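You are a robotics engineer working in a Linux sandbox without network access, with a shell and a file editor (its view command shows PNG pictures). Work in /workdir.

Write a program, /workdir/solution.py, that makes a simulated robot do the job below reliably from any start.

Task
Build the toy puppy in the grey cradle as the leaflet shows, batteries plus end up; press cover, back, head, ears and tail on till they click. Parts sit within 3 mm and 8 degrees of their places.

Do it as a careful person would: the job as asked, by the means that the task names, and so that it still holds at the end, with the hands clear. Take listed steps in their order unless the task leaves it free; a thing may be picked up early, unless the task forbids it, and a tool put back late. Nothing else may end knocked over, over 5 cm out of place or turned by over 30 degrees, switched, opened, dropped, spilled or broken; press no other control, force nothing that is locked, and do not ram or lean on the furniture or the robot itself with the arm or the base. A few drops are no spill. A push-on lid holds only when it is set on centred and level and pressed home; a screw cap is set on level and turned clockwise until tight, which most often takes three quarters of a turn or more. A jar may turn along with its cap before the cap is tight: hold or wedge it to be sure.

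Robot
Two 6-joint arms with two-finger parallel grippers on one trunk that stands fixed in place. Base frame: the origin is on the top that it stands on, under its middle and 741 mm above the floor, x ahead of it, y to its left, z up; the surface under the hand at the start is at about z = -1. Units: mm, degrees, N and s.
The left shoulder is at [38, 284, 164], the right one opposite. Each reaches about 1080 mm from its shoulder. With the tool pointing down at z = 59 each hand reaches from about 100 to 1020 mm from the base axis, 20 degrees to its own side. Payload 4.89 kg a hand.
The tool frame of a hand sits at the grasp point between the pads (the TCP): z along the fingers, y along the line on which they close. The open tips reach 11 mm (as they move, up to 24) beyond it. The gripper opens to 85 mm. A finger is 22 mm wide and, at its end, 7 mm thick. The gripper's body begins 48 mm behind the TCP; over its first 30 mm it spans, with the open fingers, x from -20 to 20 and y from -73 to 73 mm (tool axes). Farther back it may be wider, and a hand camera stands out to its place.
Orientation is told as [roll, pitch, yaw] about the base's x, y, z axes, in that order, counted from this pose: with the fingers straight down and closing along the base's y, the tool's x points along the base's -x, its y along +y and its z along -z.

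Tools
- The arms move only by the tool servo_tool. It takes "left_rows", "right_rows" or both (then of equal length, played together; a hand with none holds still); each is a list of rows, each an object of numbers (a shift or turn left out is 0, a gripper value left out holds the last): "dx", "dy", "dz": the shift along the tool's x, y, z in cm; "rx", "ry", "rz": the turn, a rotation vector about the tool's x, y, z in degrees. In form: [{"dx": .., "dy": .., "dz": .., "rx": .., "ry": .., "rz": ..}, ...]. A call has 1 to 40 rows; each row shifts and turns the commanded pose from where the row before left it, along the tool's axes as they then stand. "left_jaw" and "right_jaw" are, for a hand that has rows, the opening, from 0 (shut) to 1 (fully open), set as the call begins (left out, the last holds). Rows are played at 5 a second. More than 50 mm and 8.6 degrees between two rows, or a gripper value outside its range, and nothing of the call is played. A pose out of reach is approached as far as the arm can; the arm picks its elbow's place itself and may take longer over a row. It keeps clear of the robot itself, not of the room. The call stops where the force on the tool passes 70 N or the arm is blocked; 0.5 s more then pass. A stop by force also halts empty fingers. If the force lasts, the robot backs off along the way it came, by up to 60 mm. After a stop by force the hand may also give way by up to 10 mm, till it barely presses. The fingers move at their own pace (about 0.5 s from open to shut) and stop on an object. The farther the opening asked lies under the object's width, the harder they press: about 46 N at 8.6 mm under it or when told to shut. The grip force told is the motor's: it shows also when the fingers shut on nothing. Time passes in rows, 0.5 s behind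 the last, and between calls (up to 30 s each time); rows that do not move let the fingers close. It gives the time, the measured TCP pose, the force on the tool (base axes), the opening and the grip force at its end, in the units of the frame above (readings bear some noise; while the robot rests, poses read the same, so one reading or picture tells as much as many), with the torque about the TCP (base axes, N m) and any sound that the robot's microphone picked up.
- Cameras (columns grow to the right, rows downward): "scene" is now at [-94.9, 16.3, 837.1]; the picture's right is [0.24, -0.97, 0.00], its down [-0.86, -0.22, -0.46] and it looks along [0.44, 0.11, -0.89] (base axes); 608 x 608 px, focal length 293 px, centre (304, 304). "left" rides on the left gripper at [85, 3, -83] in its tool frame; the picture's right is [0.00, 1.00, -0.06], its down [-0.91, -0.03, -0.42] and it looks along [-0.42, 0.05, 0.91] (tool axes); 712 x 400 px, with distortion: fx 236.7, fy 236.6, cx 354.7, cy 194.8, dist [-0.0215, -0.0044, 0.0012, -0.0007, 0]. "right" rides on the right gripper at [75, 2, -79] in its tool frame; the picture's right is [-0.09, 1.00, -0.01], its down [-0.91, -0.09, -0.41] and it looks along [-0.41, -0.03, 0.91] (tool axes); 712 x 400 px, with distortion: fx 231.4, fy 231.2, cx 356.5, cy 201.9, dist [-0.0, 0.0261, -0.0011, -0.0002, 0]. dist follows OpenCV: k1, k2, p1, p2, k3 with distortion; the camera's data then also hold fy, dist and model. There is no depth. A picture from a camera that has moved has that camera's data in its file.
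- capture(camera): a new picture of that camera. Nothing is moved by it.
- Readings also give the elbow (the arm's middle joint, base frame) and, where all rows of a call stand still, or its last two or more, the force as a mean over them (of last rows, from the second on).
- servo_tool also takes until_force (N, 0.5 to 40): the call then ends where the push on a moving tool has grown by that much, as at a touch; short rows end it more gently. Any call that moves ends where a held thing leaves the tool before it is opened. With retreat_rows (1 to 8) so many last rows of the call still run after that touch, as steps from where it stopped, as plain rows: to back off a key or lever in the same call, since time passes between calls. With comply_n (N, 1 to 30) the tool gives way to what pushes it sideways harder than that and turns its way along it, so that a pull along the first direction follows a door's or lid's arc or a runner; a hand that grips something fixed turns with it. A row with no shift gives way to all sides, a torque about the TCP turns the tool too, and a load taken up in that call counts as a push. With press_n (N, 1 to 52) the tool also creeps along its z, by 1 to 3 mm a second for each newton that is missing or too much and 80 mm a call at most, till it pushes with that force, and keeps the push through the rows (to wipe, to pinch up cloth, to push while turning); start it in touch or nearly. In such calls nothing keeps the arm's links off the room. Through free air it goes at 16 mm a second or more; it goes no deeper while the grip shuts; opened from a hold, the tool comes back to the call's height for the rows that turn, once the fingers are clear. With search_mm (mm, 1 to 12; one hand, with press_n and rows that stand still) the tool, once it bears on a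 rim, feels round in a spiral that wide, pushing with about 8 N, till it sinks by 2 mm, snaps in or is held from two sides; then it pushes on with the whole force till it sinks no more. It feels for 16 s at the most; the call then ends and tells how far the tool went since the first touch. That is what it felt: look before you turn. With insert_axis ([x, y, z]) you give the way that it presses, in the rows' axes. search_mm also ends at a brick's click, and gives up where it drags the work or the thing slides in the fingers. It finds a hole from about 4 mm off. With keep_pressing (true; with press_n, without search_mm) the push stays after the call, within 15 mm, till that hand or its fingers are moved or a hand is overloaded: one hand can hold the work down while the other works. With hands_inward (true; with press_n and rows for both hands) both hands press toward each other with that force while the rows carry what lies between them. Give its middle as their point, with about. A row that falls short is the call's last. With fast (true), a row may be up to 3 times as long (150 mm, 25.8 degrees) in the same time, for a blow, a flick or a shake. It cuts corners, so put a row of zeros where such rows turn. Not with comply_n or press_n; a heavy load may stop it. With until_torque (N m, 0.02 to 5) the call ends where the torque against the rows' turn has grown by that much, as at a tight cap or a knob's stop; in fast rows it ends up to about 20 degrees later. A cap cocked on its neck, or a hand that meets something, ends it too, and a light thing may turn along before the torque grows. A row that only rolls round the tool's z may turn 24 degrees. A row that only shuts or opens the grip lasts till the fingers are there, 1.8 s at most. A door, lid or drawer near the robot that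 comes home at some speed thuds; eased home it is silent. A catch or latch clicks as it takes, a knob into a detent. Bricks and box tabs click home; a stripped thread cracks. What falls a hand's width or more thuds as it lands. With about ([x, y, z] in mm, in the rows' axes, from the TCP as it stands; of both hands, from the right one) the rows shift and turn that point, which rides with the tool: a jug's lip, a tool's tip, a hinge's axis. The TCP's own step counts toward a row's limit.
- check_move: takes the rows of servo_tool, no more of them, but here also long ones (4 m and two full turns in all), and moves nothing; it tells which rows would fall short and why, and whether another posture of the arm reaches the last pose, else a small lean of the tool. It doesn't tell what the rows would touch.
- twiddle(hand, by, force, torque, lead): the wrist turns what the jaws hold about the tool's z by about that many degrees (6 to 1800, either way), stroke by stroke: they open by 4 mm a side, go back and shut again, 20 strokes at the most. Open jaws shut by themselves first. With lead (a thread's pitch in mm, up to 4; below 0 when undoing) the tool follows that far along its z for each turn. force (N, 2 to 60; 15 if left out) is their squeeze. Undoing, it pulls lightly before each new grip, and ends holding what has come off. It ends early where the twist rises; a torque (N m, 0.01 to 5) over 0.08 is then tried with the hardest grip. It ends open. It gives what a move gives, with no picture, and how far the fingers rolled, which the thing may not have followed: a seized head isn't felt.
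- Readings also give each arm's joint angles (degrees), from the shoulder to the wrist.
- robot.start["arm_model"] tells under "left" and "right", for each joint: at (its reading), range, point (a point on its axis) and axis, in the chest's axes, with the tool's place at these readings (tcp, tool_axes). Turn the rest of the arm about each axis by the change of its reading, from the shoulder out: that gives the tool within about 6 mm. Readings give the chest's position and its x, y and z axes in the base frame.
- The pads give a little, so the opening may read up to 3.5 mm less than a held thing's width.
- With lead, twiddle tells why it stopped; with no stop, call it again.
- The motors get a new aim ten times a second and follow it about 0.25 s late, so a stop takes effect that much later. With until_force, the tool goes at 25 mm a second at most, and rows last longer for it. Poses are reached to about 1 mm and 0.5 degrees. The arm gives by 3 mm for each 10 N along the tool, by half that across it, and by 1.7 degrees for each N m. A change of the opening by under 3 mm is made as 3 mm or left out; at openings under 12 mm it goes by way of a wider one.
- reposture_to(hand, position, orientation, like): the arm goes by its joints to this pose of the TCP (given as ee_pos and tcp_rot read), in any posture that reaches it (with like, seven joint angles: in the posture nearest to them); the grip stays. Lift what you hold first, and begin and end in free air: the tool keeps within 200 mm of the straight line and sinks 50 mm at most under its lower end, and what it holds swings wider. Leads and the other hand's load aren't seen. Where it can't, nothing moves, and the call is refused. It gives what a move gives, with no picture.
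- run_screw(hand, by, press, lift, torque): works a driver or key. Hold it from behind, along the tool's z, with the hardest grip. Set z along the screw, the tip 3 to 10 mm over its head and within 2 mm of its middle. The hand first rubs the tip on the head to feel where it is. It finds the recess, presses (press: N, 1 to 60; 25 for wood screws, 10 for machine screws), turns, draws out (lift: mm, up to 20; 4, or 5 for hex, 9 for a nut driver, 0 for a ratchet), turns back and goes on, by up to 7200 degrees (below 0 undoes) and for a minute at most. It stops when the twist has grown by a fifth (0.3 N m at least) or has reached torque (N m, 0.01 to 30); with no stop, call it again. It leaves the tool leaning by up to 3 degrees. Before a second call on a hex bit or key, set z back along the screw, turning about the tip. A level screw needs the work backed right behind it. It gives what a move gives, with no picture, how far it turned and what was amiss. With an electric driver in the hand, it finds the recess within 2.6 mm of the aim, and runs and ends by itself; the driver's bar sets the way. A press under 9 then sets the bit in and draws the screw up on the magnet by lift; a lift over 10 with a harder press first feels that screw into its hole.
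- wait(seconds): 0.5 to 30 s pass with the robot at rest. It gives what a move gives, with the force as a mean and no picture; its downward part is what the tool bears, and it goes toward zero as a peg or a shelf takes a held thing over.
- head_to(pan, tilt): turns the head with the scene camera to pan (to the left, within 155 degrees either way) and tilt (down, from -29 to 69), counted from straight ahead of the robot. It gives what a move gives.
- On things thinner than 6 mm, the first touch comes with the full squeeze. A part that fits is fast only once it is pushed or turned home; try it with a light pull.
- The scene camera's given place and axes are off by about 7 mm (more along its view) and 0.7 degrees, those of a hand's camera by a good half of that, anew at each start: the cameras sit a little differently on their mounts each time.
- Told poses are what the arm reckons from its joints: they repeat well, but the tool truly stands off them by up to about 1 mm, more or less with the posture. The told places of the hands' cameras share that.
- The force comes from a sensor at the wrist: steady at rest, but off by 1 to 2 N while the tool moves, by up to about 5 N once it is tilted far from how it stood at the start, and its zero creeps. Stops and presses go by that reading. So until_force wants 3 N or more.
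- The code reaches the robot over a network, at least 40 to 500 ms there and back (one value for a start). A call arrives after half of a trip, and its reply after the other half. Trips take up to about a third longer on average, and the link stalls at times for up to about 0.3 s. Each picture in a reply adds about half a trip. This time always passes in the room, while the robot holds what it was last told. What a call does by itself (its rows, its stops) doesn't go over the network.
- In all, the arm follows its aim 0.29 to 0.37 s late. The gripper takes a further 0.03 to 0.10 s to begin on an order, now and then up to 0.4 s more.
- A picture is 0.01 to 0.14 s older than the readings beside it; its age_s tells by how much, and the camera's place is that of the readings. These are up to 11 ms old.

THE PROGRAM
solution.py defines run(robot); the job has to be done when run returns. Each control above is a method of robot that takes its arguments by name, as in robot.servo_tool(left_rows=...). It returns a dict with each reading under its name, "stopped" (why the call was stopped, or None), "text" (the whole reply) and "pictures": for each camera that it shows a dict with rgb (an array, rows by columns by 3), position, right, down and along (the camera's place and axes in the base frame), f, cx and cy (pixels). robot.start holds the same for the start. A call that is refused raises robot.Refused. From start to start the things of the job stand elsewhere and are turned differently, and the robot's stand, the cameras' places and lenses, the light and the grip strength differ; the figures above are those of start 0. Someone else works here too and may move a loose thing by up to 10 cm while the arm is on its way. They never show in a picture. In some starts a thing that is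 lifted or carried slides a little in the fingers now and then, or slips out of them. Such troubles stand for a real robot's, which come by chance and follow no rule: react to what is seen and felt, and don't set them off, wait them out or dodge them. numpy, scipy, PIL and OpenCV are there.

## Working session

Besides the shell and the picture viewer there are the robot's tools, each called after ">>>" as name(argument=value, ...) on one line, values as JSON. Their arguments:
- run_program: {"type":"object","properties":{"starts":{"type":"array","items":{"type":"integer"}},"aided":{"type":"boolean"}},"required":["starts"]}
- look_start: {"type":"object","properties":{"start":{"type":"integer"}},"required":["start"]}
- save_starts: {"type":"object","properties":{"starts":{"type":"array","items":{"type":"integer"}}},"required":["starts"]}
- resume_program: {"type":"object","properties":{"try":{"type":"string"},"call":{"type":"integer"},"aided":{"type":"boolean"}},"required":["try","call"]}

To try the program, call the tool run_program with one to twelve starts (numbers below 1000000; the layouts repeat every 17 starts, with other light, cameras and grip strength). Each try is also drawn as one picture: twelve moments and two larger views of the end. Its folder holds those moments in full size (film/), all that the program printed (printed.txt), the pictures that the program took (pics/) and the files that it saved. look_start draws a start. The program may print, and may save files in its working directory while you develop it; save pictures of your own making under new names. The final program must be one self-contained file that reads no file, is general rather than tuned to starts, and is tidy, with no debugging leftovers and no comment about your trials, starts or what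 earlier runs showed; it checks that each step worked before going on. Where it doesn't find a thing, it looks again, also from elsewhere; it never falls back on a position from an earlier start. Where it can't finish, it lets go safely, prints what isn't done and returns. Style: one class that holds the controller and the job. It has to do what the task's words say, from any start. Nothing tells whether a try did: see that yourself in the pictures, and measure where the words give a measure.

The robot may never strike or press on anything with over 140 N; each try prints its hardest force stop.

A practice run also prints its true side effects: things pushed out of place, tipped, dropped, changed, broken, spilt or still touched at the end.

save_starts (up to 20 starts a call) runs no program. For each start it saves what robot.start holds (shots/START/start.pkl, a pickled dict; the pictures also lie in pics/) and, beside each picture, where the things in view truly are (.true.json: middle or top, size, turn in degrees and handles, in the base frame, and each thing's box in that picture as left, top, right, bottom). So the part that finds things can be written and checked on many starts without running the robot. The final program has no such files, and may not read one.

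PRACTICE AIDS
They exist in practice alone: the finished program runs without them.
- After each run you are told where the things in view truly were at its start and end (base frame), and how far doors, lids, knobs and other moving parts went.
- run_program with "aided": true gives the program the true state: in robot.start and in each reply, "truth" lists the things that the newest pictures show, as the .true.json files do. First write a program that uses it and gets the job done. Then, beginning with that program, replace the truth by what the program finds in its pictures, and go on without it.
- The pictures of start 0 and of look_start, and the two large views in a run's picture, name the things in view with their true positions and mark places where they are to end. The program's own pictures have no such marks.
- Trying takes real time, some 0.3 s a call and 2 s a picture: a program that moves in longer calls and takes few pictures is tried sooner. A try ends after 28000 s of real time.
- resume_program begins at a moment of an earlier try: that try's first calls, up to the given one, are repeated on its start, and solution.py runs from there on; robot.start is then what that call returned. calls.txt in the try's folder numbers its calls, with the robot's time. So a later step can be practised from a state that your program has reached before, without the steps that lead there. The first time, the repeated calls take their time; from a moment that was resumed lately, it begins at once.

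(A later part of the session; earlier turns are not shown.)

>>> run_program(starts=[46,51,52,53,54,55,56,57,64,67], aided=true)

```text
start 46: the program ran to its end; ended at 497 s after 179 calls; force stops 0; side effects: none; picture: runs/024_start46/film.png
truly, at the start (base frame, mm): belly shell middle [265.0, 405.0, 20.0], turned -133.0 degrees; tested gearbox middle [313.0, 321.0, 37.0], turned -26.0 degrees; green battery middle [385.0, -169.0, 24.0], turned 89.0 degrees; green battery middle [384.0, -221.0, 24.0], turned -38.0 degrees; left leg middle [284.0, -174.0, 36.0], turned -26.0 degrees; left leg middle [174.0, -242.0, 37.0], turned 124.0 degrees; right leg middle [205.0, -167.0, 36.0], turned -78.0 degrees; right leg middle [252.0, -247.0, 36.0], turned 6.0 degrees; red collar middle [338.0, -357.0, 5.0], turned 138.0 degrees; battery cover middle [370.0, -292.0, 10.0], turned -32.0 degrees; back shell middle [403.0, 325.0, 40.0], turned 63.0 degrees; puppy head middle [369.0, 420.0, 25.0], turned -118.0 degrees; brown ear middle [209.0, -320.0, 15.0], turned 41.0 degrees; puppy tail middle [278.0, -317.0, 23.0], turned 32.0 degrees; body tray middle [331.0, 361.0, 3.0], turned -124.0 degrees
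truly, at the end (base frame, mm): belly shell middle [306.0, 64.0, 60.0], turned -94.0 degrees; tested gearbox middle [307.0, 81.0, 83.0], turned 176.0 degrees; left leg middle [284.0, -174.0, 37.0], turned -26.0 degrees; left leg middle [174.0, -242.0, 37.0], turned 124.0 degrees; right leg middle [205.0, -167.0, 37.0], turned -78.0 degrees; right leg middle [252.0, -247.0, 37.0], turned 6.0 degrees; red collar middle [338.0, -357.0, 5.0], turned 138.0 degrees; battery cover middle [302.0, 6.0, 86.0], turned -94.0 degrees; back shell middle [403.0, 325.0, 40.0], turned 63.0 degrees; puppy head middle [369.0, 420.0, 25.0], turned -118.0 degrees; puppy tail middle [278.0, -317.0, 23.0], turned 32.0 degrees; limb tray middle [276.0, -256.0, 3.0], turned -95.0 degrees; puppy leaflet middle [630.0, 117.0, 127.0], turned -88.0 degrees; body tray middle [331.0, 361.0, 3.0], turned -124.0 degrees
left leg: the right hand did not get to its place; trying again
left leg: the right hand did not get to its place; trying again
left leg: the right hand did not get to its place; trying again
left leg: the right hand did not get to its place; trying again
left leg: the right hand did not get to its place; trying again
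left leg: the right hand did not get to its place; trying again
left leg: the right hand did not get to its place; trying again
left leg: the right hand did not get to its place; trying again
left leg: the right hand did not get to its place; trying again
left leg: the right hand did not get to its place; trying again
left leg: the right hand did not get to its place; trying again
left leg: the right hand did not get to its place; trying again
Stopped: the left leg could not be fitted
Not done: left leg not fitted, left leg not fitted, right leg not fitted, right leg not fitted, back not fitted, tail not fitted, collar not fitted, head not fitted, ear not fitted, ear not fitted

start 51: the program ran to its end; ended at 1010 s after 437 calls; force stops 0; side effects: none; picture: runs/024_start51/film.png
truly, at the start (base frame, mm): belly shell middle [232.0, 371.0, 23.0], turned -77.0 degrees; tested gearbox middle [334.0, 317.0, 41.0], turned 20.0 degrees; green battery middle [435.0, -95.0, 27.0], turned 139.0 degrees; green battery middle [464.0, -125.0, 27.0], turned -83.0 degrees; left leg middle [285.0, -132.0, 40.0], turned 111.0 degrees; left leg middle [295.0, -203.0, 40.0], turned 118.0 degrees; right leg middle [348.0, -90.0, 40.0], turned 12.0 degrees; right leg middle [363.0, -178.0, 40.0], turned -113.0 degrees; red collar middle [442.0, -252.0, 8.0], turned 98.0 degrees; battery cover middle [432.0, -200.0, 13.0], turned 13.0 degrees; back shell middle [394.0, 412.0, 44.0], turned 112.0 degrees; puppy head middle [289.0, 448.0, 28.0], turned -28.0 degrees; brown ear middle [286.0, -241.0, 18.0], turned -28.0 degrees; brown ear middle [331.0, -273.0, 18.0], turned -121.0 degrees; puppy tail middle [377.0, -268.0, 26.0], turned 137.0 degrees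; puppy leaflet middle [636.0, 19.0, 127.0], turned -92.0 degrees
truly, at the end (base frame, mm): belly shell middle [304.0, 79.0, 66.0], turned -93.0 degrees; left leg middle [268.0, 33.0, 44.0], turned -92.0 degrees; left leg middle [272.0, 133.0, 44.0], turned -90.0 degrees; right leg middle [335.0, 30.0, 44.0], turned -92.0 degrees; right leg middle [339.0, 131.0, 44.0], turned -92.0 degrees; red collar middle [306.0, 131.0, 139.0], turned -114.0 degrees; back shell middle [304.0, 79.0, 115.0], turned -93.0 degrees; puppy head middle [307.0, 142.0, 169.0], turned -92.0 degrees; brown ear middle [294.0, 129.0, 202.0], turned -90.0 degrees; brown ear middle [319.0, 128.0, 202.0], turned -89.0 degrees; puppy tail middle [301.0, 18.0, 157.0], turned -93.0 degrees; body tray middle [319.0, 375.0, 6.0], turned -70.0 degrees
The puppy is built.

start 52: the program ran to its end; ended at 1086 s after 449 calls; force stops 0; side effects: none; picture: runs/024_start52/film.png
truly, at the start (base frame, mm): belly shell middle [315.0, 422.0, 18.0], turned 58.0 degrees; tested gearbox middle [356.0, 340.0, 38.0], turned 169.0 degrees; green battery middle [360.0, -125.0, 23.0], turned 165.0 degrees; green battery middle [348.0, -183.0, 23.0], turned -156.0 degrees; left leg middle [308.0, -260.0, 37.0], turned -135.0 degrees; left leg middle [246.0, -320.0, 37.0], turned 14.0 degrees; right leg middle [266.0, -213.0, 37.0], turned -23.0 degrees; right leg middle [204.0, -250.0, 37.0], turned 124.0 degrees; red collar middle [469.0, -262.0, 1.0], turned 176.0 degrees; battery cover middle [387.0, -205.0, 6.0], turned -102.0 degrees; back shell middle [452.0, 329.0, 41.0], turned 54.0 degrees; puppy head middle [437.0, 431.0, 24.0], turned -153.0 degrees; brown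 ear middle [301.0, -392.0, 12.0], turned 79.0 degrees; brown ear middle [372.0, -341.0, 12.0], turned 34.0 degrees; puppy tail middle [380.0, -292.0, 21.0], turned -118.0 degrees; puppy leaflet middle [660.0, 32.0, 119.0], turned -101.0 degrees
truly, at the end (base frame, mm): belly shell middle [332.0, 65.0, 66.0], turned -96.0 degrees; left leg middle [302.0, 130.0, 42.0], turned -98.0 degrees; left leg middle [290.0, 17.0, 42.0], turned -96.0 degrees; right leg middle [364.0, 10.0, 42.0], turned -95.0 degrees; right leg middle [376.0, 122.0, 42.0], turned -95.0 degrees; back shell middle [332.0, 65.0, 122.0], turned -96.0 degrees; puppy head middle [340.0, 137.0, 182.0], turned -96.0 degrees; brown ear middle [352.0, 120.0, 219.0], turned 84.0 degrees; brown ear middle [324.0, 122.0, 219.0], turned -94.0 degrees; puppy tail middle [325.0, -3.0, 169.0], turned -95.0 degrees; body tray middle [383.0, 376.0, -2.0], turned -124.0 degrees
The puppy is built.

start 53: the program ran to its end; ended at 1135 s after 472 calls; force stops 0; side effects: none; picture: runs/024_start53/film.png
truly, at the start (base frame, mm): belly shell middle [216.0, 340.0, 15.0], turned 90.0 degrees; tested gearbox middle [310.0, 245.0, 34.0], turned 3.0 degrees; green battery middle [444.0, -174.0, 19.0], turned 83.0 degrees; green battery middle [447.0, -212.0, 19.0], turned 99.0 degrees; left leg middle [234.0, -211.0, 33.0], turned 142.0 degrees; left leg middle [271.0, -279.0, 33.0], turned -2.0 degrees; right leg middle [319.0, -197.0, 33.0], turned -178.0 degrees; right leg middle [322.0, -281.0, 33.0], turned -168.0 degrees; red collar middle [429.0, -348.0, 0.0], turned -133.0 degrees; battery cover middle [440.0, -278.0, 5.0], turned -67.0 degrees; back shell middle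 [384.0, 331.0, 36.0], turned 79.0 degrees; puppy head middle [303.0, 408.0, 20.0], turned 115.0 degrees; brown ear middle [250.0, -349.0, 9.0], turned 20.0 degrees; brown ear middle [286.0, -346.0, 9.0], turned -91.0 degrees; puppy tail middle [380.0, -364.0, 18.0], turned -22.0 degrees; puppy leaflet middle [632.0, 5.0, 132.0], turned -79.0 degrees
truly, at the end (base frame, mm): belly shell middle [322.0, 23.0, 58.0], turned -85.0 degrees; left leg middle [283.0, 74.0, 36.0], turned -84.0 degrees; left leg middle [293.0, -27.0, 36.0], turned -85.0 degrees; right leg middle [361.0, -20.0, 36.0], turned -84.0 degrees; right leg middle [351.0, 81.0, 36.0], turned -84.0 degrees; back shell middle [322.0, 23.0, 109.0], turned -85.0 degrees; puppy head middle [316.0, 88.0, 164.0], turned -85.0 degrees; brown ear middle [330.0, 76.0, 197.0], turned 96.0 degrees; brown ear middle [305.0, 73.0, 197.0], turned -85.0 degrees; puppy tail middle [328.0, -39.0, 152.0], turned -84.0 degrees; body tray middle [310.0, 325.0, -3.0], turned -91.0 degrees
The puppy is built.

start 54: the program ran to its end; ended at 1259 s after 455 calls; force stops 0; side effects: none; picture: runs/024_start54/film.png
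truly, at the start (base frame, mm): belly shell middle [278.0, 450.0, 23.0], turned 82.0 degrees; tested gearbox middle [337.0, 362.0, 42.0], turned -19.0 degrees; green battery middle [387.0, -126.0, 28.0], turned -164.0 degrees; green battery middle [374.0, -167.0, 28.0], turned 42.0 degrees; left leg middle [302.0, -225.0, 41.0], turned -179.0 degrees; left leg middle [243.0, -231.0, 41.0], turned 42.0 degrees; right leg middle [298.0, -152.0, 41.0], turned 151.0 degrees; right leg middle [206.0, -171.0, 41.0], turned 49.0 degrees; red collar middle [407.0, -295.0, 8.0], turned 78.0 degrees; battery cover middle [394.0, -234.0, 13.0], turned 131.0 degrees; back shell middle [427.0, 384.0, 44.0], turned -103.0 degrees; puppy head middle [356.0, 466.0, 29.0], turned -66.0 degrees; puppy tail middle [319.0, -310.0, 26.0], turned 73.0 degrees; puppy leaflet middle [625.0, 33.0, 136.0], turned -100.0 degrees
truly, at the end (base frame, mm): belly shell middle [334.0, 110.0, 67.0], turned -92.0 degrees; left leg middle [301.0, 166.0, 45.0], turned -92.0 degrees; left leg middle [297.0, 63.0, 45.0], turned -92.0 degrees; right leg middle [366.0, 61.0, 45.0], turned -92.0 degrees; right leg middle [370.0, 164.0, 45.0], turned -92.0 degrees; red collar middle [336.0, 165.0, 143.0], turned -73.0 degrees; back shell middle [334.0, 110.0, 118.0], turned -92.0 degrees; puppy head middle [336.0, 176.0, 173.0], turned -93.0 degrees; brown ear middle [349.0, 161.0, 207.0], turned 86.0 degrees; brown ear middle [323.0, 162.0, 207.0], turned -92.0 degrees; puppy tail middle [331.0, 48.0, 161.0], turned -92.0 degrees; body tray middle [344.0, 413.0, 5.0], turned -109.0 degrees
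collar: it is no longer where it was; trying again
The puppy is built.

start 55: the program ran to its end; ended at 441 s after 169 calls; force stops 0; side effects: none; picture: runs/024_start55/film.png
truly, at the start (base frame, mm): belly shell middle [274.0, -425.0, 20.0], turned 89.0 degrees; tested gearbox middle [346.0, -484.0, 39.0], turned 3.0 degrees; green battery middle [295.0, 347.0, 25.0], turned 55.0 degrees; green battery middle [319.0, 300.0, 25.0], turned -136.0 degrees; left leg middle [189.0, 196.0, 38.0], turned 113.0 degrees; right leg middle [216.0, 293.0, 38.0], turned 92.0 degrees; right leg middle [246.0, 240.0, 38.0], turned 146.0 degrees; red collar middle [380.0, 163.0, 5.0], turned -148.0 degrees; battery cover middle [349.0, 220.0, 10.0], turned 69.0 degrees; back shell middle [429.0, -412.0, 42.0], turned -95.0 degrees; puppy head middle [357.0, -350.0, 26.0], turned -105.0 degrees; brown ear middle [203.0, 107.0, 15.0], turned -22.0 degrees; brown ear middle [268.0, 140.0, 15.0], turned -125.0 degrees; puppy tail middle [309.0, 190.0, 23.0], turned -117.0 degrees; puppy leaflet middle [625.0, 39.0, 119.0], turned -91.0 degrees; limb tray middle [263.0, 222.0, 3.0], turned -72.0 degrees
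truly, at the end (base frame, mm): belly shell middle [310.0, -84.0, 64.0], turned -84.0 degrees; tested gearbox middle [307.0, -66.0, 87.0], turned -174.0 degrees; green battery middle [308.0, -146.0, 72.0], turned 50.0 degrees; green battery middle [325.0, -145.0, 72.0], turned -140.0 degrees; left leg middle [163.0, 284.0, 38.0], turned -171.0 degrees; left leg middle [189.0, 196.0, 38.0], turned 113.0 degrees; right leg middle [216.0, 293.0, 38.0], turned 92.0 degrees; right leg middle [246.0, 240.0, 38.0], turned 146.0 degrees; red collar middle [380.0, 163.0, 5.0], turned -148.0 degrees; battery cover middle [316.0, -145.0, 92.0], turned -85.0 degrees; back shell middle [429.0, -412.0, 42.0], turned -95.0 degrees; puppy head middle [357.0, -350.0, 26.0], turned -105.0 degrees; brown ear middle [203.0, 107.0, 15.0], turned -22.0 degrees; brown ear middle [268.0, 140.0, 15.0], turned -125.0 degrees; puppy tail middle [309.0, 190.0, 23.0], turned -117.0 degrees; body tray middle [348.0, -426.0, 3.0], turned -89.0 degrees
cover: it has slid too far in the fingers; trying again
cover: there is no place to set it down; trying again
cover: there is no place to set it down; trying again
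cover: there is no place to set it down; trying again
cover: there is no place to set it down; trying again
cover: there is no place to set it down; trying again
cover: there is no place to set it down; trying again
cover: there is no place to set it down; trying again
cover: there is no place to set it down; trying again
cover: there is no place to set it down; trying again
cover: there is no place to set it down; trying again
cover: there is no place to set it down; trying again
Stopped: the cover could not be fitted
Not done: cover not fitted, left leg not fitted, left leg not fitted, right leg not fitted, right leg not fitted, back not fitted, tail not fitted, collar not fitted, head not fitted, ear not fitted, ear not fitted

start 56: the program ran to its end; ended at 1062 s after 441 calls; force stops 0; side effects: none; picture: runs/024_start56/film.png
truly, at the start (base frame, mm): belly shell middle [229.0, 354.0, 20.0], turned 81.0 degrees; tested gearbox middle [303.0, 288.0, 39.0], turned 165.0 degrees; green battery middle [433.0, -120.0, 24.0], turned 35.0 degrees; green battery middle [437.0, -163.0, 24.0], turned 139.0 degrees; left leg middle [371.0, -181.0, 38.0], turned -134.0 degrees; left leg middle [282.0, -219.0, 38.0], turned 147.0 degrees; right leg middle [368.0, -121.0, 38.0], turned 9.0 degrees; right leg middle [297.0, -122.0, 38.0], turned -121.0 degrees; red collar middle [443.0, -301.0, 4.0], turned -118.0 degrees; battery cover middle [451.0, -215.0, 9.0], turned -11.0 degrees; back shell middle [384.0, 325.0, 42.0], turned -93.0 degrees; puppy head middle [315.0, 399.0, 25.0], turned 87.0 degrees; brown ear middle [288.0, -279.0, 14.0], turned -21.0 degrees; brown ear middle [353.0, -267.0, 14.0], turned -56.0 degrees; puppy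 tail middle [394.0, -263.0, 23.0], turned -83.0 degrees; puppy leaflet middle [620.0, 35.0, 118.0], turned -87.0 degrees
truly, at the end (base frame, mm): belly shell middle [273.0, 58.0, 66.0], turned -83.0 degrees; left leg middle [243.0, 4.0, 43.0], turned -83.0 degrees; left leg middle [230.0, 110.0, 43.0], turned -83.0 degrees; right leg middle [315.0, 12.0, 43.0], turned -83.0 degrees; right leg middle [302.0, 119.0, 43.0], turned -84.0 degrees; red collar middle [266.0, 115.0, 145.0], turned 159.0 degrees; back shell middle [273.0, 58.0, 119.0], turned -83.0 degrees; puppy head middle [265.0, 126.0, 177.0], turned -83.0 degrees; brown ear middle [280.0, 113.0, 212.0], turned 99.0 degrees; brown ear middle [253.0, 109.0, 212.0], turned 98.0 degrees; puppy tail middle [280.0, -7.0, 164.0], turned -84.0 degrees; body tray middle [307.0, 343.0, 1.0], turned -92.0 degrees
The puppy is built.

start 57: the program ran to its end; ended at 1095 s after 441 calls; force stops 0; side effects: none; picture: runs/024_start57/film.png
truly, at the start (base frame, mm): belly shell middle [233.0, -436.0, 23.0], turned 108.0 degrees; tested gearbox middle [320.0, -467.0, 42.0], turned 10.0 degrees; green battery middle [304.0, 257.0, 28.0], turned -75.0 degrees; green battery middle [329.0, 212.0, 28.0], turned 153.0 degrees; left leg middle [149.0, 210.0, 41.0], turned 98.0 degrees; left leg middle [242.0, 171.0, 41.0], turned -25.0 degrees; right leg middle [219.0, 249.0, 41.0], turned -155.0 degrees; right leg middle [186.0, 113.0, 41.0], turned -59.0 degrees; red collar middle [391.0, 113.0, 7.0], turned -160.0 degrees; battery cover middle [367.0, 175.0, 12.0], turned 47.0 degrees; back shell middle [388.0, -412.0, 45.0], turned 95.0 degrees; puppy head middle [286.0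, -335.0, 29.0], turned 161.0 degrees; brown ear middle [194.0, 38.0, 17.0], turned -137.0 degrees; brown ear middle [232.0, 64.0, 17.0], turned 154.0 degrees; puppy tail middle [300.0, 93.0, 26.0], turned 55.0 degrees; puppy leaflet middle [634.0, -121.0, 123.0], turned -90.0 degrees
truly, at the end (base frame, mm): belly shell middle [309.0, -135.0, 68.0], turned -93.0 degrees; left leg middle [277.0, -76.0, 46.0], turned -93.0 degrees; left leg middle [272.0, -183.0, 46.0], turned -93.0 degrees; right leg middle [348.0, -80.0, 46.0], turned -94.0 degrees; right leg middle [342.0, -186.0, 46.0], turned -93.0 degrees; red collar middle [311.0, -79.0, 146.0], turned -175.0 degrees; back shell middle [309.0, -135.0, 121.0], turned -93.0 degrees; puppy head middle [313.0, -67.0, 178.0], turned -93.0 degrees; brown ear middle [326.0, -83.0, 212.0], turned -91.0 degrees; brown ear middle [299.0, -81.0, 212.0], turned 87.0 degrees; puppy tail middle [306.0, -199.0, 165.0], turned -95.0 degrees; body tray middle [303.0, -422.0, 5.0], turned -83.0 degrees; toy bed middle [300.0, 778.0, 19.0], turned -94.0 degrees
The puppy is built.

start 64: the program ran to its end; ended at 1154 s after 466 calls; force stops 0; side effects: none; picture: runs/024_start64/film.png
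truly, at the start (base frame, mm): belly shell middle [224.0, 330.0, 21.0], turned 89.0 degrees; tested gearbox middle [298.0, 278.0, 40.0], turned -10.0 degrees; green battery middle [369.0, -148.0, 25.0], turned 179.0 degrees; green battery middle [368.0, -192.0, 25.0], turned -143.0 degrees; left leg middle [282.0, -171.0, 39.0], turned 87.0 degrees; left leg middle [194.0, -281.0, 39.0], turned 46.0 degrees; right leg middle [185.0, -192.0, 39.0], turned 98.0 degrees; right leg middle [286.0, -263.0, 39.0], turned 37.0 degrees; red collar middle [384.0, -366.0, 5.0], turned 156.0 degrees; battery cover middle [371.0, -252.0, 10.0], turned -168.0 degrees; back shell middle [409.0, 315.0, 43.0], turned 87.0 degrees; puppy head middle [326.0, 380.0, 26.0], turned -15.0 degrees; puppy tail middle [316.0, -353.0, 24.0], turned 134.0 degrees; body tray middle [310.0, 325.0, 2.0], turned -93.0 degrees
truly, at the end (base frame, mm): belly shell middle [335.0, 17.0, 66.0], turned -91.0 degrees; left leg middle [300.0, 74.0, 43.0], turned -91.0 degrees; left leg middle [298.0, -33.0, 43.0], turned -91.0 degrees; right leg middle [370.0, -34.0, 43.0], turned -92.0 degrees; right leg middle [372.0, 73.0, 43.0], turned -92.0 degrees; red collar middle [336.0, 73.0, 144.0], turned -114.0 degrees; back shell middle [335.0, 17.0, 119.0], turned -91.0 degrees; puppy head middle [337.0, 85.0, 176.0], turned -91.0 degrees; brown ear middle [350.0, 70.0, 211.0], turned -91.0 degrees; brown ear middle [323.0, 70.0, 211.0], turned -90.0 degrees; puppy tail middle [333.0, -48.0, 164.0], turned -92.0 degrees; body tray middle [310.0, 325.0, 2.0], turned -93.0 degrees
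collar: it is no longer where it was; trying again
The puppy is built.

start 67: the program ran to its end; ended at 1437 s after 495 calls; force stops 0; side effects: none; picture: runs/024_start67/film.png
truly, at the start (base frame, mm): belly shell middle [226.0, 416.0, 24.0], turned -79.0 degrees; tested gearbox middle [313.0, 373.0, 44.0], turned 12.0 degrees; green battery middle [322.0, -103.0, 29.0], turned 66.0 degrees; green battery middle [352.0, -120.0, 29.0], turned -57.0 degrees; left leg middle [174.0, -86.0, 43.0], turned 45.0 degrees; left leg middle [259.0, -83.0, 43.0], turned 84.0 degrees; right leg middle [162.0, -185.0, 43.0], turned 175.0 degrees; right leg middle [225.0, -177.0, 43.0], turned -129.0 degrees; red collar middle [345.0, -271.0, 7.0], turned 76.0 degrees; battery cover middle [355.0, -192.0, 13.0], turned -136.0 degrees; back shell middle [371.0, 481.0, 47.0], turned 106.0 degrees; puppy head middle [287.0, 507.0, 30.0], turned 115.0 degrees; brown ear middle [157.0, -263.0, 18.0], turned -12.0 degrees; brown ear middle [208.0, -223.0, 18.0], turned -80.0 degrees; puppy tail middle [271.0, -232.0, 27.0], turned 58.0 degrees; puppy leaflet middle [593.0, 49.0, 127.0], turned -81.0 degrees
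truly, at the end (base frame, mm): belly shell middle [292.0, 123.0, 71.0], turned -87.0 degrees; left leg middle [251.0, 180.0, 48.0], turned -85.0 degrees; left leg middle [258.0, 69.0, 48.0], turned -87.0 degrees; right leg middle [325.0, 185.0, 48.0], turned -86.0 degrees; right leg middle [332.0, 74.0, 48.0], turned -85.0 degrees; red collar middle [289.0, 181.0, 153.0], turned -81.0 degrees; back shell middle [292.0, 123.0, 126.0], turned -87.0 degrees; puppy head middle [288.0, 194.0, 186.0], turned -87.0 degrees; brown ear middle [303.0, 179.0, 222.0], turned -88.0 degrees; brown ear middle [275.0, 178.0, 223.0], turned -86.0 degrees; puppy tail middle [296.0, 56.0, 173.0], turned -86.0 degrees; body tray middle [304.0, 443.0, 4.0], turned -71.0 degrees
back: it slipped out of the fingers; trying again
The puppy is built.
```

```bash
cd /workdir && ls dev dev/src && wc -l dev/src/*.py && cat dev/mk.sh && python3 dev/sm.py runs/024_* | cut -c1-220 | head -120
```

```text
dev:
c14.pk
cv.py
dbg.py
ds.py
feas.py
fit2_back.txt
fit2_belly.txt
fit2_gearbox.txt
fit2_head.txt
fit2_leg.txt
fit_back.txt
fit_battery.txt
fit_belly.txt
fit_cover.txt
fit_cradle.txt
fit_ear.txt
fit_gearbox.txt
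fit_head.txt
fit_leg.txt
fit_tail.txt
fitreach.py
gt.py
lg.sh
lib0.py
lib1.py
mk.sh
mont.py
off.py
shp.py
shp2.py
shp3.py
shp4.py
sm.py
src
src_v1
src_v2
sub.py
sv.py
t1.py
t10.py
t11.py
t12.py
t13.py
t2.py
t3.py
t4.py
t5.py
t6.py
t7.py
t8.py
t9.py
tr.py
vis0.py
wb.py
wb2.py
x1.py
x2.py
x3.py

dev/src:
a_geometry.py
b_models.py
c_arm.py
d_vision.py
e_furniture.py
f_finding.py
g_parts.py
m_robot.py
n_seeing.py
o_planning.py
p_job.py
   81 dev/src/a_geometry.py
  228 dev/src/b_models.py
  152 dev/src/c_arm.py
  151 dev/src/d_vision.py
  128 dev/src/e_furniture.py
   80 dev/src/f_finding.py
  103 dev/src/g_parts.py
  312 dev/src/m_robot.py
  157 dev/src/n_seeing.py
  176 dev/src/o_planning.py
  312 dev/src/p_job.py
 1880 total
#!/bin/bash
cd /workdir; cat dev/src/[a-y]_*.py dev/dbg.py $1 > solution.py; python3 -m py_compile solution.py; python3 -m pyflakes solution.py 2>/dev/null | head
== runs/024_start46
#42 belly INSERT touch:8.2 8(4):-0.0 1(1):-0.1 [0.2 0.1]
#93 battery INSERT touch:32.2 touch:32.2 touch:0.7 8(8):0.7 1(1):0.7 [0.9 0.1]
#120 battery INSERT touch:31.5 touch:31.5 touch:31.5 touch:31.3 touch:-0.2 8(7):-0.3 1(2):-0.2 [-0.6 -0.1]
#149 cover TRACK cover first 0.85 best 1.04 stereo 0.96 1.04 [-4.4 -0.1 -4.3] [0.1 45.1 -0.3]
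#149 cover TRACK cover first 1.02 best 1.45 stereo 0.93 1.50 [4.2 0.1 3.8] [0. -40.9 0.1]
#149 cover LINE [1.08] [0.1 -0.3 0.3] [0. -2.2 0.5]
#179 left leg TROUBLE #179 RuntimeError('the right hand did not get to its place')
#179 left leg SURVEY [284. -175. 36.] []
#179 left leg SURVEYED [] []
#179 left leg TROUBLE #179 RuntimeError('the right hand did not get to its place')
#179 left leg SURVEY [284. -175. 36.] []
#179 left leg SURVEYED [] []
#179 left leg TROUBLE #179 RuntimeError('the right hand did not get to its place')
#179 left leg SURVEY [174. -242. 36.] []
#179 left leg SURVEYED [] []
#179 left leg TROUBLE #179 RuntimeError('the right hand did not get to its place')
#179 left leg SURVEY [174. -242. 36.] []
#179 left leg SURVEYED [] []
#179 left leg TROUBLE #179 RuntimeError('the right hand did not get to its place')
#179 left leg SURVEY [284. -175. 36.] []
#179 left leg SURVEYED [] []
#179 left leg TROUBLE #179 RuntimeError('the right hand did not get to its place')
#179 left leg SURVEY [284. -175. 36.] []
#179 left leg SURVEYED [] []
#179 left leg TROUBLE #179 RuntimeError('the right hand did not get to its place')
#179 left leg SURVEY [174. -242. 36.] []
#179 left leg SURVEYED [] []
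#179 left leg TROUBLE #179 RuntimeError('the right hand did not get to its place')
#179 left leg SURVEY [174. -242. 36.] []
#179 left leg SURVEYED [] []
#179 left leg TROUBLE #179 RuntimeError('the right hand did not get to its place')
#179 left leg SURVEY [284. -175. 36.] []
#179 left leg SURVEYED [] []
#179 left leg TROUBLE #179 RuntimeError('the right hand did not get to its place')
#179 left leg SURVEY [284. -175. 36.] []
#179 left leg SURVEYED [] []
#179 left leg TROUBLE #179 RuntimeError('the right hand did not get to its place')
#179 left leg SURVEY [174. -242. 36.] []
#179 left leg SURVEYED [] []
#179 left leg TROUBLE #179 RuntimeError('the right hand did not get to its place')
worst [0.7 1.2 1.8] co15
== runs/024_start51
#42 belly LINE [1.73] [0.3 0.2 -0.2] [-0.2 0.2 -0.5]
#380 ear INSERT touch:5.7 touch:1.3 8(7):1.1 10(10):1.2 17(16):0.3* 1(3):0.4 [-0.4 0.8]
worst [1.3 1.6 1.9] co23 ba29 ta24 he21 ea16 ea16
== runs/024_start52
#92 battery LINE [1.91, 1.93, 1.64, 1.69, 1.32] [0.3 0.4 2.2] [-0.2 -0.9 -0.]
#170 left leg TRACK left leg first 1.77 best 2.03 X stereo 1.96 2.00 [-0.2 0.2 -0.8] [1.1 -0.2 0.9]
#246 right leg TRACK right leg first 2.26 best 2.26 stereo 2.51 2.51 [0.3 0.3 -0.2] [0.1 3.7 0.]
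#274 back TRACK back first 2.30 best 2.33 X stereo 2.29 2.30 [0. 0.1 4.] [-0.1 0.2 -0.1]
#332 collar TRACK collar first 1.78 best 1.93 stereo 1.81 1.86 [-1. 0.3 1.5] [0.2 -0.5 -0.]
#418 ear TRACK ear first 2.53 best 2.53 stereo 2.58 2.58 [-0. 0.3 0.6] [-0.7 -0. 3.7]
worst [1.1 1.9 1.6] co23 ba29 ta30 he27 ea23 ea15
== runs/024_start53
#117 battery INSERT touch:33.3 touch:33.2 touch:32.8 touch:33.0 touch:32.9 touch:-0.3 8(7):-0.3 1(2):-0.3 [1.5 -0.1]
#200 left leg SURVEY [196. -105. 29.] ['left leg']
#200 left leg SURVEYED [] [('rig', 2.79)]
#410 ear TRACK ear first 2.10 best 2.18 stereo 2.27 2.27 [0.3 0.1 0.2] [-0. -3.1 1.3]
worst [1.3 1.9 1.9] co23 ba15 ta34 he20 ea29 ea17
== runs/024_start54
#42 belly INSERT touch:9.4 8(3):0.5 1(2):0.6 [0.7 -0.2]
#329 collar TROUBLE #332 RuntimeError('it is no longer where it was')
#329 collar SURVEY [407. -295. 8.] ['collar']
#329 collar SURVEYED [] [('ear', 1.96)]
worst [1.1 1.5 1.9] co30 ba22 ta15 he34 ea29 ea22
== runs/024_start55
#42 belly TRACK belly first 1.52 best 1.52 stereo 1.84 1.86 [0.9 -0.2 3.1] [-0.1 3.3 0.]
#93 battery LINE [1.9, 1.52, 2.02, 1.37, 1.61] [1.1 -0.2 -1.7] [0. -0.6 0.]
#143 cover TRACK cover first 1.94 best 1.96 stereo 1.67 1.68 [0.2 -0.2 -2.4] [0.1 -0.3 -0.]
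#143 cover TRACK cover first 1.45 best 1.57 X stereo 1.31 1.46 [2.7 -0.4 1.] [0.3 54.4 -0.8]
#143 cover TROUBLE #162 RuntimeError('it has slid too far in the fingers')
#143 cover TROUBLE in recover #163 RuntimeError('there is no place to set it down')
#143 cover TROUBLE in recover #163 RuntimeError('there is no place to set it down')
#143 cover TROUBLE in recover #163 RuntimeError('there is no place to set it down')
#143 cover TROUBLE in recover #163 RuntimeError('there is no place to set it down')
#143 cover TROUBLE in recover #163 RuntimeError('there is no place to set it down')
#143 cover TROUBLE in recover #163 RuntimeError('there is no place to set it down')
#143 cover TROUBLE in recover #163 RuntimeError('there is no place to set it down')
#143 cover TROUBLE in recover #163 RuntimeError('there is no place to set it down')
#143 cover TROUBLE in recover #163 RuntimeError('there is no place to set it down')
#143 cover TROUBLE in recover #163 RuntimeError('there is no place to set it down')
#143 cover TROUBLE in recover #163 RuntimeError('there is no place to set it down')
worst [1.2 0.6 1.9] 
== runs/024_start56
#328 collar LINE [2.29, 2.43, 2.2, 2.32, 1.96] [-0.9 -0.3 2.] [0.1 -1.6 0.]
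worst [1.6 2.1 1.9] co16 ba22 ta37 he27 ea23 ea16
== runs/024_start57
#42 belly INSERT touch:9.1 8(3):0.1 1(1):0.0 [-0.4 0.3]
#92 battery LINE [1.44, 1.43, 1.55, 1.22, 0.91] [1.7 0.1 -1.3] [-0.3 -0.7 0.]
#117 battery INSERT touch:34.5 touch:-0.2 8(8):-0.2 1(2):0.8 [-0.2 -0.1]
#143 cover LINE [0.79, 0.63, 0.75, 0.49, 0.5] [-0.2 -0.5 -0.4] [0.3 -0.1 0.]
#220 right leg LINE [2.12] [0.2 0. -0.5] [0.2 -0.1 -0.6]
#245 right leg LINE [1.95] [-0.5 -0.1 -0.7] [1.1 -0.1 -0.4]
#295 tail INSERT touch:6.0 touch:1.9 8(7):1.6 10(10):1.6 17(16):1.5 24(23):1.4 31(30):1.0 38(37):0.1* 1(6):0.3 [0.1 0.1]
#326 collar TRACK collar first 1.83 best 2.07 stereo 2.02 2.05 [-0.3 -0.2 0.8] [0.2 -1.3 -0.]
#381 ear INSERT touch:5.5 touch:1.4 8(8):1.2 10(10):1.1 17(17):0.3* 1(4):0.4 [0.5 -0.1]
worst [1.1 1.9 1.4] co17 ba22 ta37 he20 ea17 ea31
== runs/024_start64
#92 battery INSERT touch:2.7 8(8):2.7 14(13):2.8 22(21):2.6 1(3):2.7 [0.6 -0.2]
#119 battery INSERT touch:35.8 touch:0.7 8(8):0.6 1(1):0.7 [0. 0.4]
#145 cover TRACK cover first 1.12 best 1.27 X stereo 1.25 1.25 [0.1 -0.1 -0.5] [0.3 0.7 0.6]
#197 left leg TRACK left leg first 2.41 best 2.44 stereo 2.34 2.43 [-0. 0.1 -2.] [-4. 0.1 -1.4]
#228 right leg TRACK right leg first 1.93 best 1.93 stereo 2.31 2.36 [0.1 0. -1.] [-1.7 2.1 -1.4]
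#309 tail TRACK tail first 0.79 best 1.52 stereo 0.68 1.82 [0.2 -0.1 4.8] [0.2 -0.2 -1.]
#340 collar TROUBLE #343 RuntimeError('it is no longer where it was')
#340 collar SURVEY [384. -366. 5.] ['collar']
#340 collar SURVEYED [] [('ear', 2.3)]
#351 collar TRACK collar first 2.12 best 2.38 X stereo 2.02 2.10 [-0.3 -0.3 0.3] [-0.3 -1.2 -0.]
#375 head TRACK head first 1.30 best 1.79 stereo 1.64 1.85 [-2.8 -0.1 -2.1] [0.6 2.1 2.3]
worst [0.9 1.9 1.8] co16 ba22 ta30 he27 ea22 ea23
== runs/024_start67
#42 belly LINE [2.22, 2.22, 2.22, 2.21, 1.18] [-0.8 0.4 -0.] [0.1 -2.5 0.5]
#93 battery INSERT touch:37.3 touch:37.2 touch:37.1 touch:37.3 touch:0.9 8(7):0.9 1(1):0.9 [-0.3 0.4]
#122 battery INSERT touch:37.1 touch:37.1 touch:37.1 touch:37.4 touch:37.3 touch:37.1 touch:37.3 touch:36.9 touch:37.3 touch:37.2 touch:37.2 touch:37.1 touch:37.2 touch:37.3 touch:37.
#122 battery INSERT touch:36.9 touch:36.9 touch:0.6 8(7):0.6 1(2):0.6 [0.6 -0.4]
#304 back TROUBLE #313 RuntimeError('it slipped out of the fingers')
#304 back SURVEY [371. 481. 99.] ['back']
#304 back SURVEYED [] [('hea', 2.19)]
#349 tail INSERT touch:6.6 touch:7.1 touch:1.7 8(7):1.5 10(9):1.4 17(16):1.3 24(23):1.2 31(30):1.1 38(36):-0.1* 1(6):0.1 [0.2 -0.5]
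```

```bash
cd /workdir && cat dev/src/m_robot.py
```

```text
# ------------------------------------------------------------------ the controller and job

CONVINCING, PLAUSIBLE = 1.0, 0.75  # matches of model and pictures
ATTEMPTS = 12
ARM_ERROR = np.array([0.6, 0.6, 0.6, 0.1, 0.1, 0.1])
PLAY = np.array([0.7, 0.7, 0.3, 0.3, 0.2, 1.5])  # of the puppy in its cradle
SLIPS = [(slid, 0, slid, 0, swung, 0) for swung in sorted(range(-56, 57, 8), key=abs)
         for slid in (0, 3.5, -3.5, 7, -7)] + [(0, 0, 0, rolled, 0, 0) for rolled in (8, -8, 16, -16)]


def rest_pose(hand):
    return shift(400, 560 * HANDS[hand], 360) @ DOWN


def stow_poses(hand):
    """The way to a posture that turns an arm's shoulder away from the table."""
    side = HANDS[hand]
    return [shift(x, y * side, z) @ turn(z=yaw * side) @ DOWN for x, y, z, yaw in (
        (300, 300, 600, -20), (130, 220, 620, -45), (20, 220, 620, -70), (-80, 270, 620, -90))]


def viewpoint(point, distance, azimuth, elevation, low=10):
    """The tool pose whose camera has the point that many degrees off its axis, away from the fingers."""
    eye = shift(*point) @ turn(z=azimuth) @ turn(y=elevation) @ shift(-distance)
    return shift(*eye[:3, 3]) @ turn(z=azimuth) @ turn(y=elevation - 65 - low) @ DOWN @ shift(-80, 0, 81)


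def favourite(fits, lead):
    """The first of the fits, unless another one matches better by the given factor."""
    return max(fits, key=lambda fit: fit.match * (lead if fit is fits[0] else 1))


def agree(one, other):
    """Whether two fits have come to much the same pose."""
    gap = inv(one.pose) @ other.pose
    return norm(gap[:3, 3]) + norm(rotation_vector(gap)) < 7


def distinct(fits):
    """The fits, best first, without those that only repeat a better one."""
    kept = []
    for fit in sorted(fits, key=lambda fit: -fit.match):
        if not any(agree(better, fit) for better in kept):
            kept.append(fit)
    return kept


class PuppyBuilder:
    """Drives both arms and builds the puppy. A step that cannot be done raises RuntimeError."""

    def __init__(self, robot):
        self.robot = robot
        self.readings = robot.start
        self.aim = {hand: self.tool(hand) for hand in HANDS}
        self.told_mount = {hand: inv(self.tool(hand)) @ camera_pose(robot.start['pictures'][hand])
                           for hand in HANDS}
        self.mount = dict(self.told_mount)
        self.focal = {hand: robot.start['pictures'][hand]['f'] for hand in HANDS}
        self.cast = dict.fromkeys(HANDS, 0)
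        self.open_gripper = make_mesh(gripper_solids(76))
        self.stowed = None
        self.held = None
        self.cradle = None
        self.scale = 1.0
        self.meshes = {}
        self.table = 0.0
        self.trays = []
        self.furniture = np.zeros((0, 3))
        self.keep_out = MAST
        self.loose = []
        self.built = []
        self.snapped = False
        self.tare = 0.0
        self.spot = np.zeros(3)
        self.failed_grips = []
        self.bearings = itertools.cycle((0, 0, 25, -25))

    # ---- moving

    def tool(self, hand):
        roll, pitch, yaw = self.readings[hand + '_tcp_rot']
        return shift(*self.readings[hand + '_ee_pos']) @ turn(z=yaw) @ turn(y=pitch) @ turn(x=roll) @ DOWN

    def opening(self, hand):
        return float(np.clip(self.readings[hand + '_grip_width'], 0, 85))

    def force(self, hand):
        return np.array(self.readings.get(hand + '_mean force', self.readings[hand + '_contact_force']))

    def play(self, hand, poses, opening=None, **options):
        """Moves a hand through the poses; tells whether it got to the last one unstopped."""
        if opening is not None:
            options[hand + '_jaw'] = float(np.clip(opening / 85, 0, 1))
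        start = self.aim[hand]
        rows = rows_along(start, poses)
        for first in range(0, len(rows), 40):
            self.readings = self.robot.servo_tool(**{hand + '_rows': rows[first:first + 40]}, **options)
            self.snapped |= any(sound in str(self.readings.get('heard')) for sound in ('snap', 'click'))
            if self.readings['stopped']:
                break
        tool, stopped = self.tool(hand), self.readings['stopped']
        arrived = not stopped and norm((tool - poses[-1])[:3, 3]) < 8 + 0.35 * norm(self.force(hand))
        if stopped and "row's line" in stopped:
            way = unit((poses[-1] - [start, *poses][-2])[:3, 3])
            self.aim[hand] = shift(*way * (way @ (tool - poses[-1])[:3, 3])) @ poses[-1]
        elif arrived and 'press_n' not in options and norm(self.force(hand)) > 5:
            self.aim[hand] = poses[-1]
        else:
            self.aim[hand] = tool
        if self.held and (self.opening(self.held.hand) < 4 or 'held thing' in (stopped or '')):
            self.spot = carry(self.tool(self.held.hand) @ self.held.pose, self.held.part.mesh.middle)
            self.held = None
            raise RuntimeError('it slipped out of the fingers')
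        return arrived

    def move(self, hand, goal, stride=20, opening=None, **options):
        """Moves a hand straight to a pose."""
        return self.play(hand, leg_of_path(hand, self.aim[hand], goal, stride), opening, **options)

    def things(self, without=None):
        return [thing for thing in [self.cradle, *self.built, *self.loose] if thing and thing is not without]

    def obstacles(self, without=None):
        return np.vstack([self.furniture] + [tray.rim for tray in self.trays]
                         + [carry(thing.pose, thing.mesh.bulk) for thing in self.things(without)])

    def room(self, tool, boxes, obstacles):
        """How far boxes round the hand are from the table and the obstacles."""
        return min(box_gap(tool, boxes, obstacles), box_bottom(tool, boxes) - self.floor(tool[:3, 3]) + 0.5)

    def own_boxes(self, hand):
        """Boxes round a hand, however far it is opened, or round the hand and what it holds."""
        if not self.held or self.held.hand != hand:
            return hand_boxes(85, 0)
        middles, halves = hand_boxes(self.opening(hand), self.opening(hand))
        corners = carry(self.held.pose, self.held.part.mesh.corners)
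        return (np.vstack([middles, (corners.min(0) + corners.max(0)) / 2]),
                np.vstack([halves, np.ptp(corners, axis=0) / 2]))

    def arm_gap(self, hand, tool, beside=None):
        """How far an arm is from touching anything while the other hand is at the pose beside."""
        arm = posture(hand, tool)
        if not arm:
            return -np.inf
        neighbour = posture(other(hand), self.aim[other(hand)] if beside is None else beside)
        return min(arm.gap, sphere_gap(arm.body, neighbour.body) if neighbour else np.inf,
                   sphere_gap(arm.limb, self.keep_out), (arm.limb[:, 2] - arm.limb[:, 3]).min() - self.table - 55)

    def passable(self, hand, path):
        """Whether the arm can follow a path, and what it holds comes no nearer the robot than it has to."""
        if self.held and self.held.hand == hand:
            gaps = [load_gap(hand, tool, self.held.part.mesh, self.held.pose, self.aim[other(hand)])
                    for tool in [self.aim[hand], *path]]
            if min(gaps) < min(0, gaps[0] - 2, gaps[-1] - 2):
                return False
        return all(self.arm_gap(hand, tool) > 0 for tool in path[2:])

    def route(self, hand, goal):
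        """A free path to a pose: up as little as needed, across, if need be by the table's middle, and down."""
        start, boxes, obstacles = self.aim[hand], self.own_boxes(hand), self.obstacles()[::2]
        low, high = sorted((start[2, 3], goal[2, 3]))
        for drift, level, lean, detour in itertools.product((0, 25, 50, 80) if self.held else (0,),
                                                            np.arange(low, high + 260, 20), (1, 0), (False, True)):
            over = [shift(*pose[:2, 3], max(level, pose[2, 3])) @ turn(*(lean - 1) * lean_and_yaw(pose)[0])
                    @ attitude(pose) for pose in (shift(drift) @ start, goal)]
            if detour:
                over[1:1] = [swung_to(hand, pose, 370, 200 * HANDS[hand]) for pose in over]
            rise = path_through(hand, [start, over[0]], 10) if drift else []
            if (all(self.room(pose, boxes, obstacles) > 18 for pose in over + path_through(hand, over, 20))
                    and all(self.room(pose, boxes, obstacles) > 6 for pose in rise)):
                path = path_through(hand, [start, over[0], *over, over[-1], goal], 20 if drift else 40)
                if self.passable(hand, path):
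                    return path
        return None

    def travel(self, hand, goal, opening=None):
        """Takes a hand through free air to a pose; tells whether it arrived."""
        path = self.route(hand, goal)
        return path is not None and self.play(hand, path, opening)

    def go(self, hand, goal, opening=None):
        if not self.travel(hand, goal, opening):
            raise RuntimeError(f'the {hand} hand did not get to its place')

    def lift(self, hand, **options):
        """Raises a hand clear of everything; tells whether nothing held it back."""
        goal = self.clear_above(self.aim[hand], self.own_boxes(hand))
        return goal is self.aim[hand] or self.move(hand, goal, 10, **options)

    def retire(self, hand):
        """Takes a hand to its own side: high up if it is empty, low if it holds something."""
        goal = rest_pose(hand)
        if self.held and self.held.hand == hand:
            goal = self.clear_above(shift(340, 170 * HANDS[hand], 60) @ DOWN, self.own_boxes(hand))
        return norm((self.aim[hand] - goal)[:3, 3]) < 20 or self.travel(hand, goal)

    def make_way(self, hand, stow=False):
        """Makes a hand ready for work and takes the other one out of its way."""
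        idle = other(hand)
        if self.stowed and not (self.stowed == idle and stow):
            self.retire(other(self.stowed))
            self.follow(self.stowed, stow_poses(self.stowed)[::-1] + [rest_pose(self.stowed)])
            self.stowed = None
        if not self.stowed:
            if not self.retire(idle) or stow:
                self.retire(hand)
                self.retire(idle)
            if stow:
                self.stowed = idle
                self.follow(idle, [rest_pose(idle)] + stow_poses(idle))

    def follow(self, hand, stations):
        """Moves a hand along the stations, from the nearest one on."""
        nearest = np.argmin([norm((pose - self.aim[hand])[:3, 3]) for pose in stations])
        self.play(hand, path_through(hand, [self.aim[hand]] + stations[nearest:], 30))

    # ---- looking

    def look(self, hand):
        """A new picture from a hand's camera, with all that is needed to measure in it."""
        picture = self.robot.capture(camera=hand)['pictures'][hand]
        tool = camera_pose(picture) @ inv(self.told_mount[hand])
        image = cv2.GaussianBlur(picture['rgb'].astype(np.float32), (0, 0), 0.6)
        return Record(hand=hand, tool=tool, mount=self.mount[hand], pose=tool @ self.mount[hand],
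                      image=image, tones=tones_of(image) - self.cast[hand],
                      focal=np.array([picture['f'], picture.get('fy', picture['f'])]),
                      centre=np.array([picture['cx'], picture['cy']]),
                      distortion=np.array(picture.get('dist', np.zeros(5))),
                      opening=self.opening(hand), gripper=make_mesh(gripper_solids(self.opening(hand))))

    def look_at(self, hand, point, distance, azimuth, elevation):
        """A picture of a point from about that side, or None if the hand cannot get there."""
        obstacles = self.obstacles()
        for farther, round_by in itertools.product((0, 40, 90), (0, 20, -20, 40, -40, 60, -60)):
            pose = viewpoint(point, distance + farther, azimuth + round_by, elevation)
            if (self.arm_gap(hand, pose) > 15 and self.room(pose, self.own_boxes(hand), obstacles) > 20
                    and self.travel(hand, pose, None if self.held else 76)):
                return self.look(hand)
        return None

    def remount(self, views):
        for view in views:
            view.mount = self.mount[view.hand]
            view.pose = view.tool @ view.mount

    def overview(self, ahead, aside):
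        """Pictures of the whole table from both hands."""
        for hand in sorted(HANDS, key=lambda hand: -HANDS[hand] * self.aim[hand][1, 3]):
            self.move(hand, shift(z=max(0, 350 - self.aim[hand][2, 3])) @ self.aim[hand], 40, 76)
            self.move(hand, viewpoint((ahead, aside * HANDS[hand], 0), 440, 0, 80, 5), 40)
        return [self.look(hand) for hand in HANDS]

    def find_furniture(self):
        """Finds cradle, trays and leaflet, and calibrates the cameras on the way."""
        for ahead, aside in ((320, 250), (280, 200), (370, 290)):
            wide = self.overview(ahead, aside)
            self.mount = {view.hand: mount_by_fingers(view) for view in wide}
            self.remount(wide)
            pose, scale, _ = find_cradle(wide)
            self.furniture = find_leaflet(wide, pose)
            views = list(wide)
            for hand, side in HANDS.items():
                self.make_way(hand)
                views += [self.look_at(hand, carry(pose, (0, 0, 30)), distance, azimuth * side, elevation)
                          for distance, azimuth, elevation in ((215, -85, 60), (215, 0, 50), (210, 0, 90), (210, 85, 75))]
            if self.calibrate([view for view in views if view], pose, scale):
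                self.table = self.cradle.pose[2, 3] - 7
                self.trays = find_trays(wide, self.cradle.pose)
                self.furniture = find_leaflet(wide, self.cradle.pose)
                puppy = spheres((*carry(self.cradle.pose, [(-60, 0, 135), (55, 0, 175)]), 35))
                self.keep_out = np.vstack([puppy, np.insert(self.furniture[::2], 3, 0, axis=1)])
                return
        raise RuntimeError('the cradle was not found')

    def calibrate(self, views, pose, scale):
        """Finds the cradle's pose, the toy's size and the cameras' mounts and colour casts."""
        cradle = make_mesh(SOLIDS['cradle'])
        items = [(view, cradle, ()) for view in views]
        items += [(view, make_mesh(finger_solids(view.opening)), None) for view in views[:2]]
        first = {'left': 7, 'right': 13}

        def seen(x):
            mounts = {hand: inv(nudged(self.mount[hand], x[i:i + 6])) for hand, i in first.items()}
            whole = nudged(pose, x) @ stretch(scale + x[6] / 100)
            return [mounts[view.hand] @ shift(*slack) @ (inv(view.tool) @ whole if mesh is cradle else np.eye(4))
                    for (view, mesh, _), slack in zip(items, x[19:].reshape(-1, 3))]

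        spread = [8, 8, 8, 0.05, 0.05, 3, 4] + [2, 2, 2, 0.5, 0.5, 0.5] * 2 + [0.15] * 3 * len(views) + [0.3] * 6
        fit = fit_edges(items, seen, spread, (14, 10, 7, 5, 3, 2, 2))
        if fit.weights.mean() < 0.35:
            return False
        self.mount = {hand: nudged(self.mount[hand], fit.x[i:i + 6]) for hand, i in first.items()}
        self.remount(views)
        self.scale = scale + fit.x[6] / 100
        self.meshes = make_meshes(self.scale)
        self.cradle = Record(kind='cradle', mesh=self.meshes['cradle'], pose=nudged(pose, fit.x))
        for hand in HANDS:
            tones = [surface_tones(view, self.cradle.mesh, (), inv(view.pose) @ self.cradle.pose)[0]
                     for view in views if view.hand == hand]
            self.cast[hand] = np.float32(np.median(np.vstack(tones), 0) - CRADLE_TONE)
        return True

    def look_round(self, point, zoom=1.2):
        """Pictures of the neighbourhood of a point from above and from three sides."""
        hand = 'left' if point[1] > self.cradle.pose[1, 3] / 2 else 'right'
        self.make_way(hand)
        distance = np.clip(zoom * self.focal[hand], 210 * zoom, 300 * zoom)
        bearing = next(self.bearings)
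        views = [self.look_at(hand, point, distance, (azimuth + bearing) * HANDS[hand], elevation)
                 for azimuth, elevation in ((110, 62), (0, 90), (-10, 62), (-120, 62))]
        return [view for view in views if view]
```

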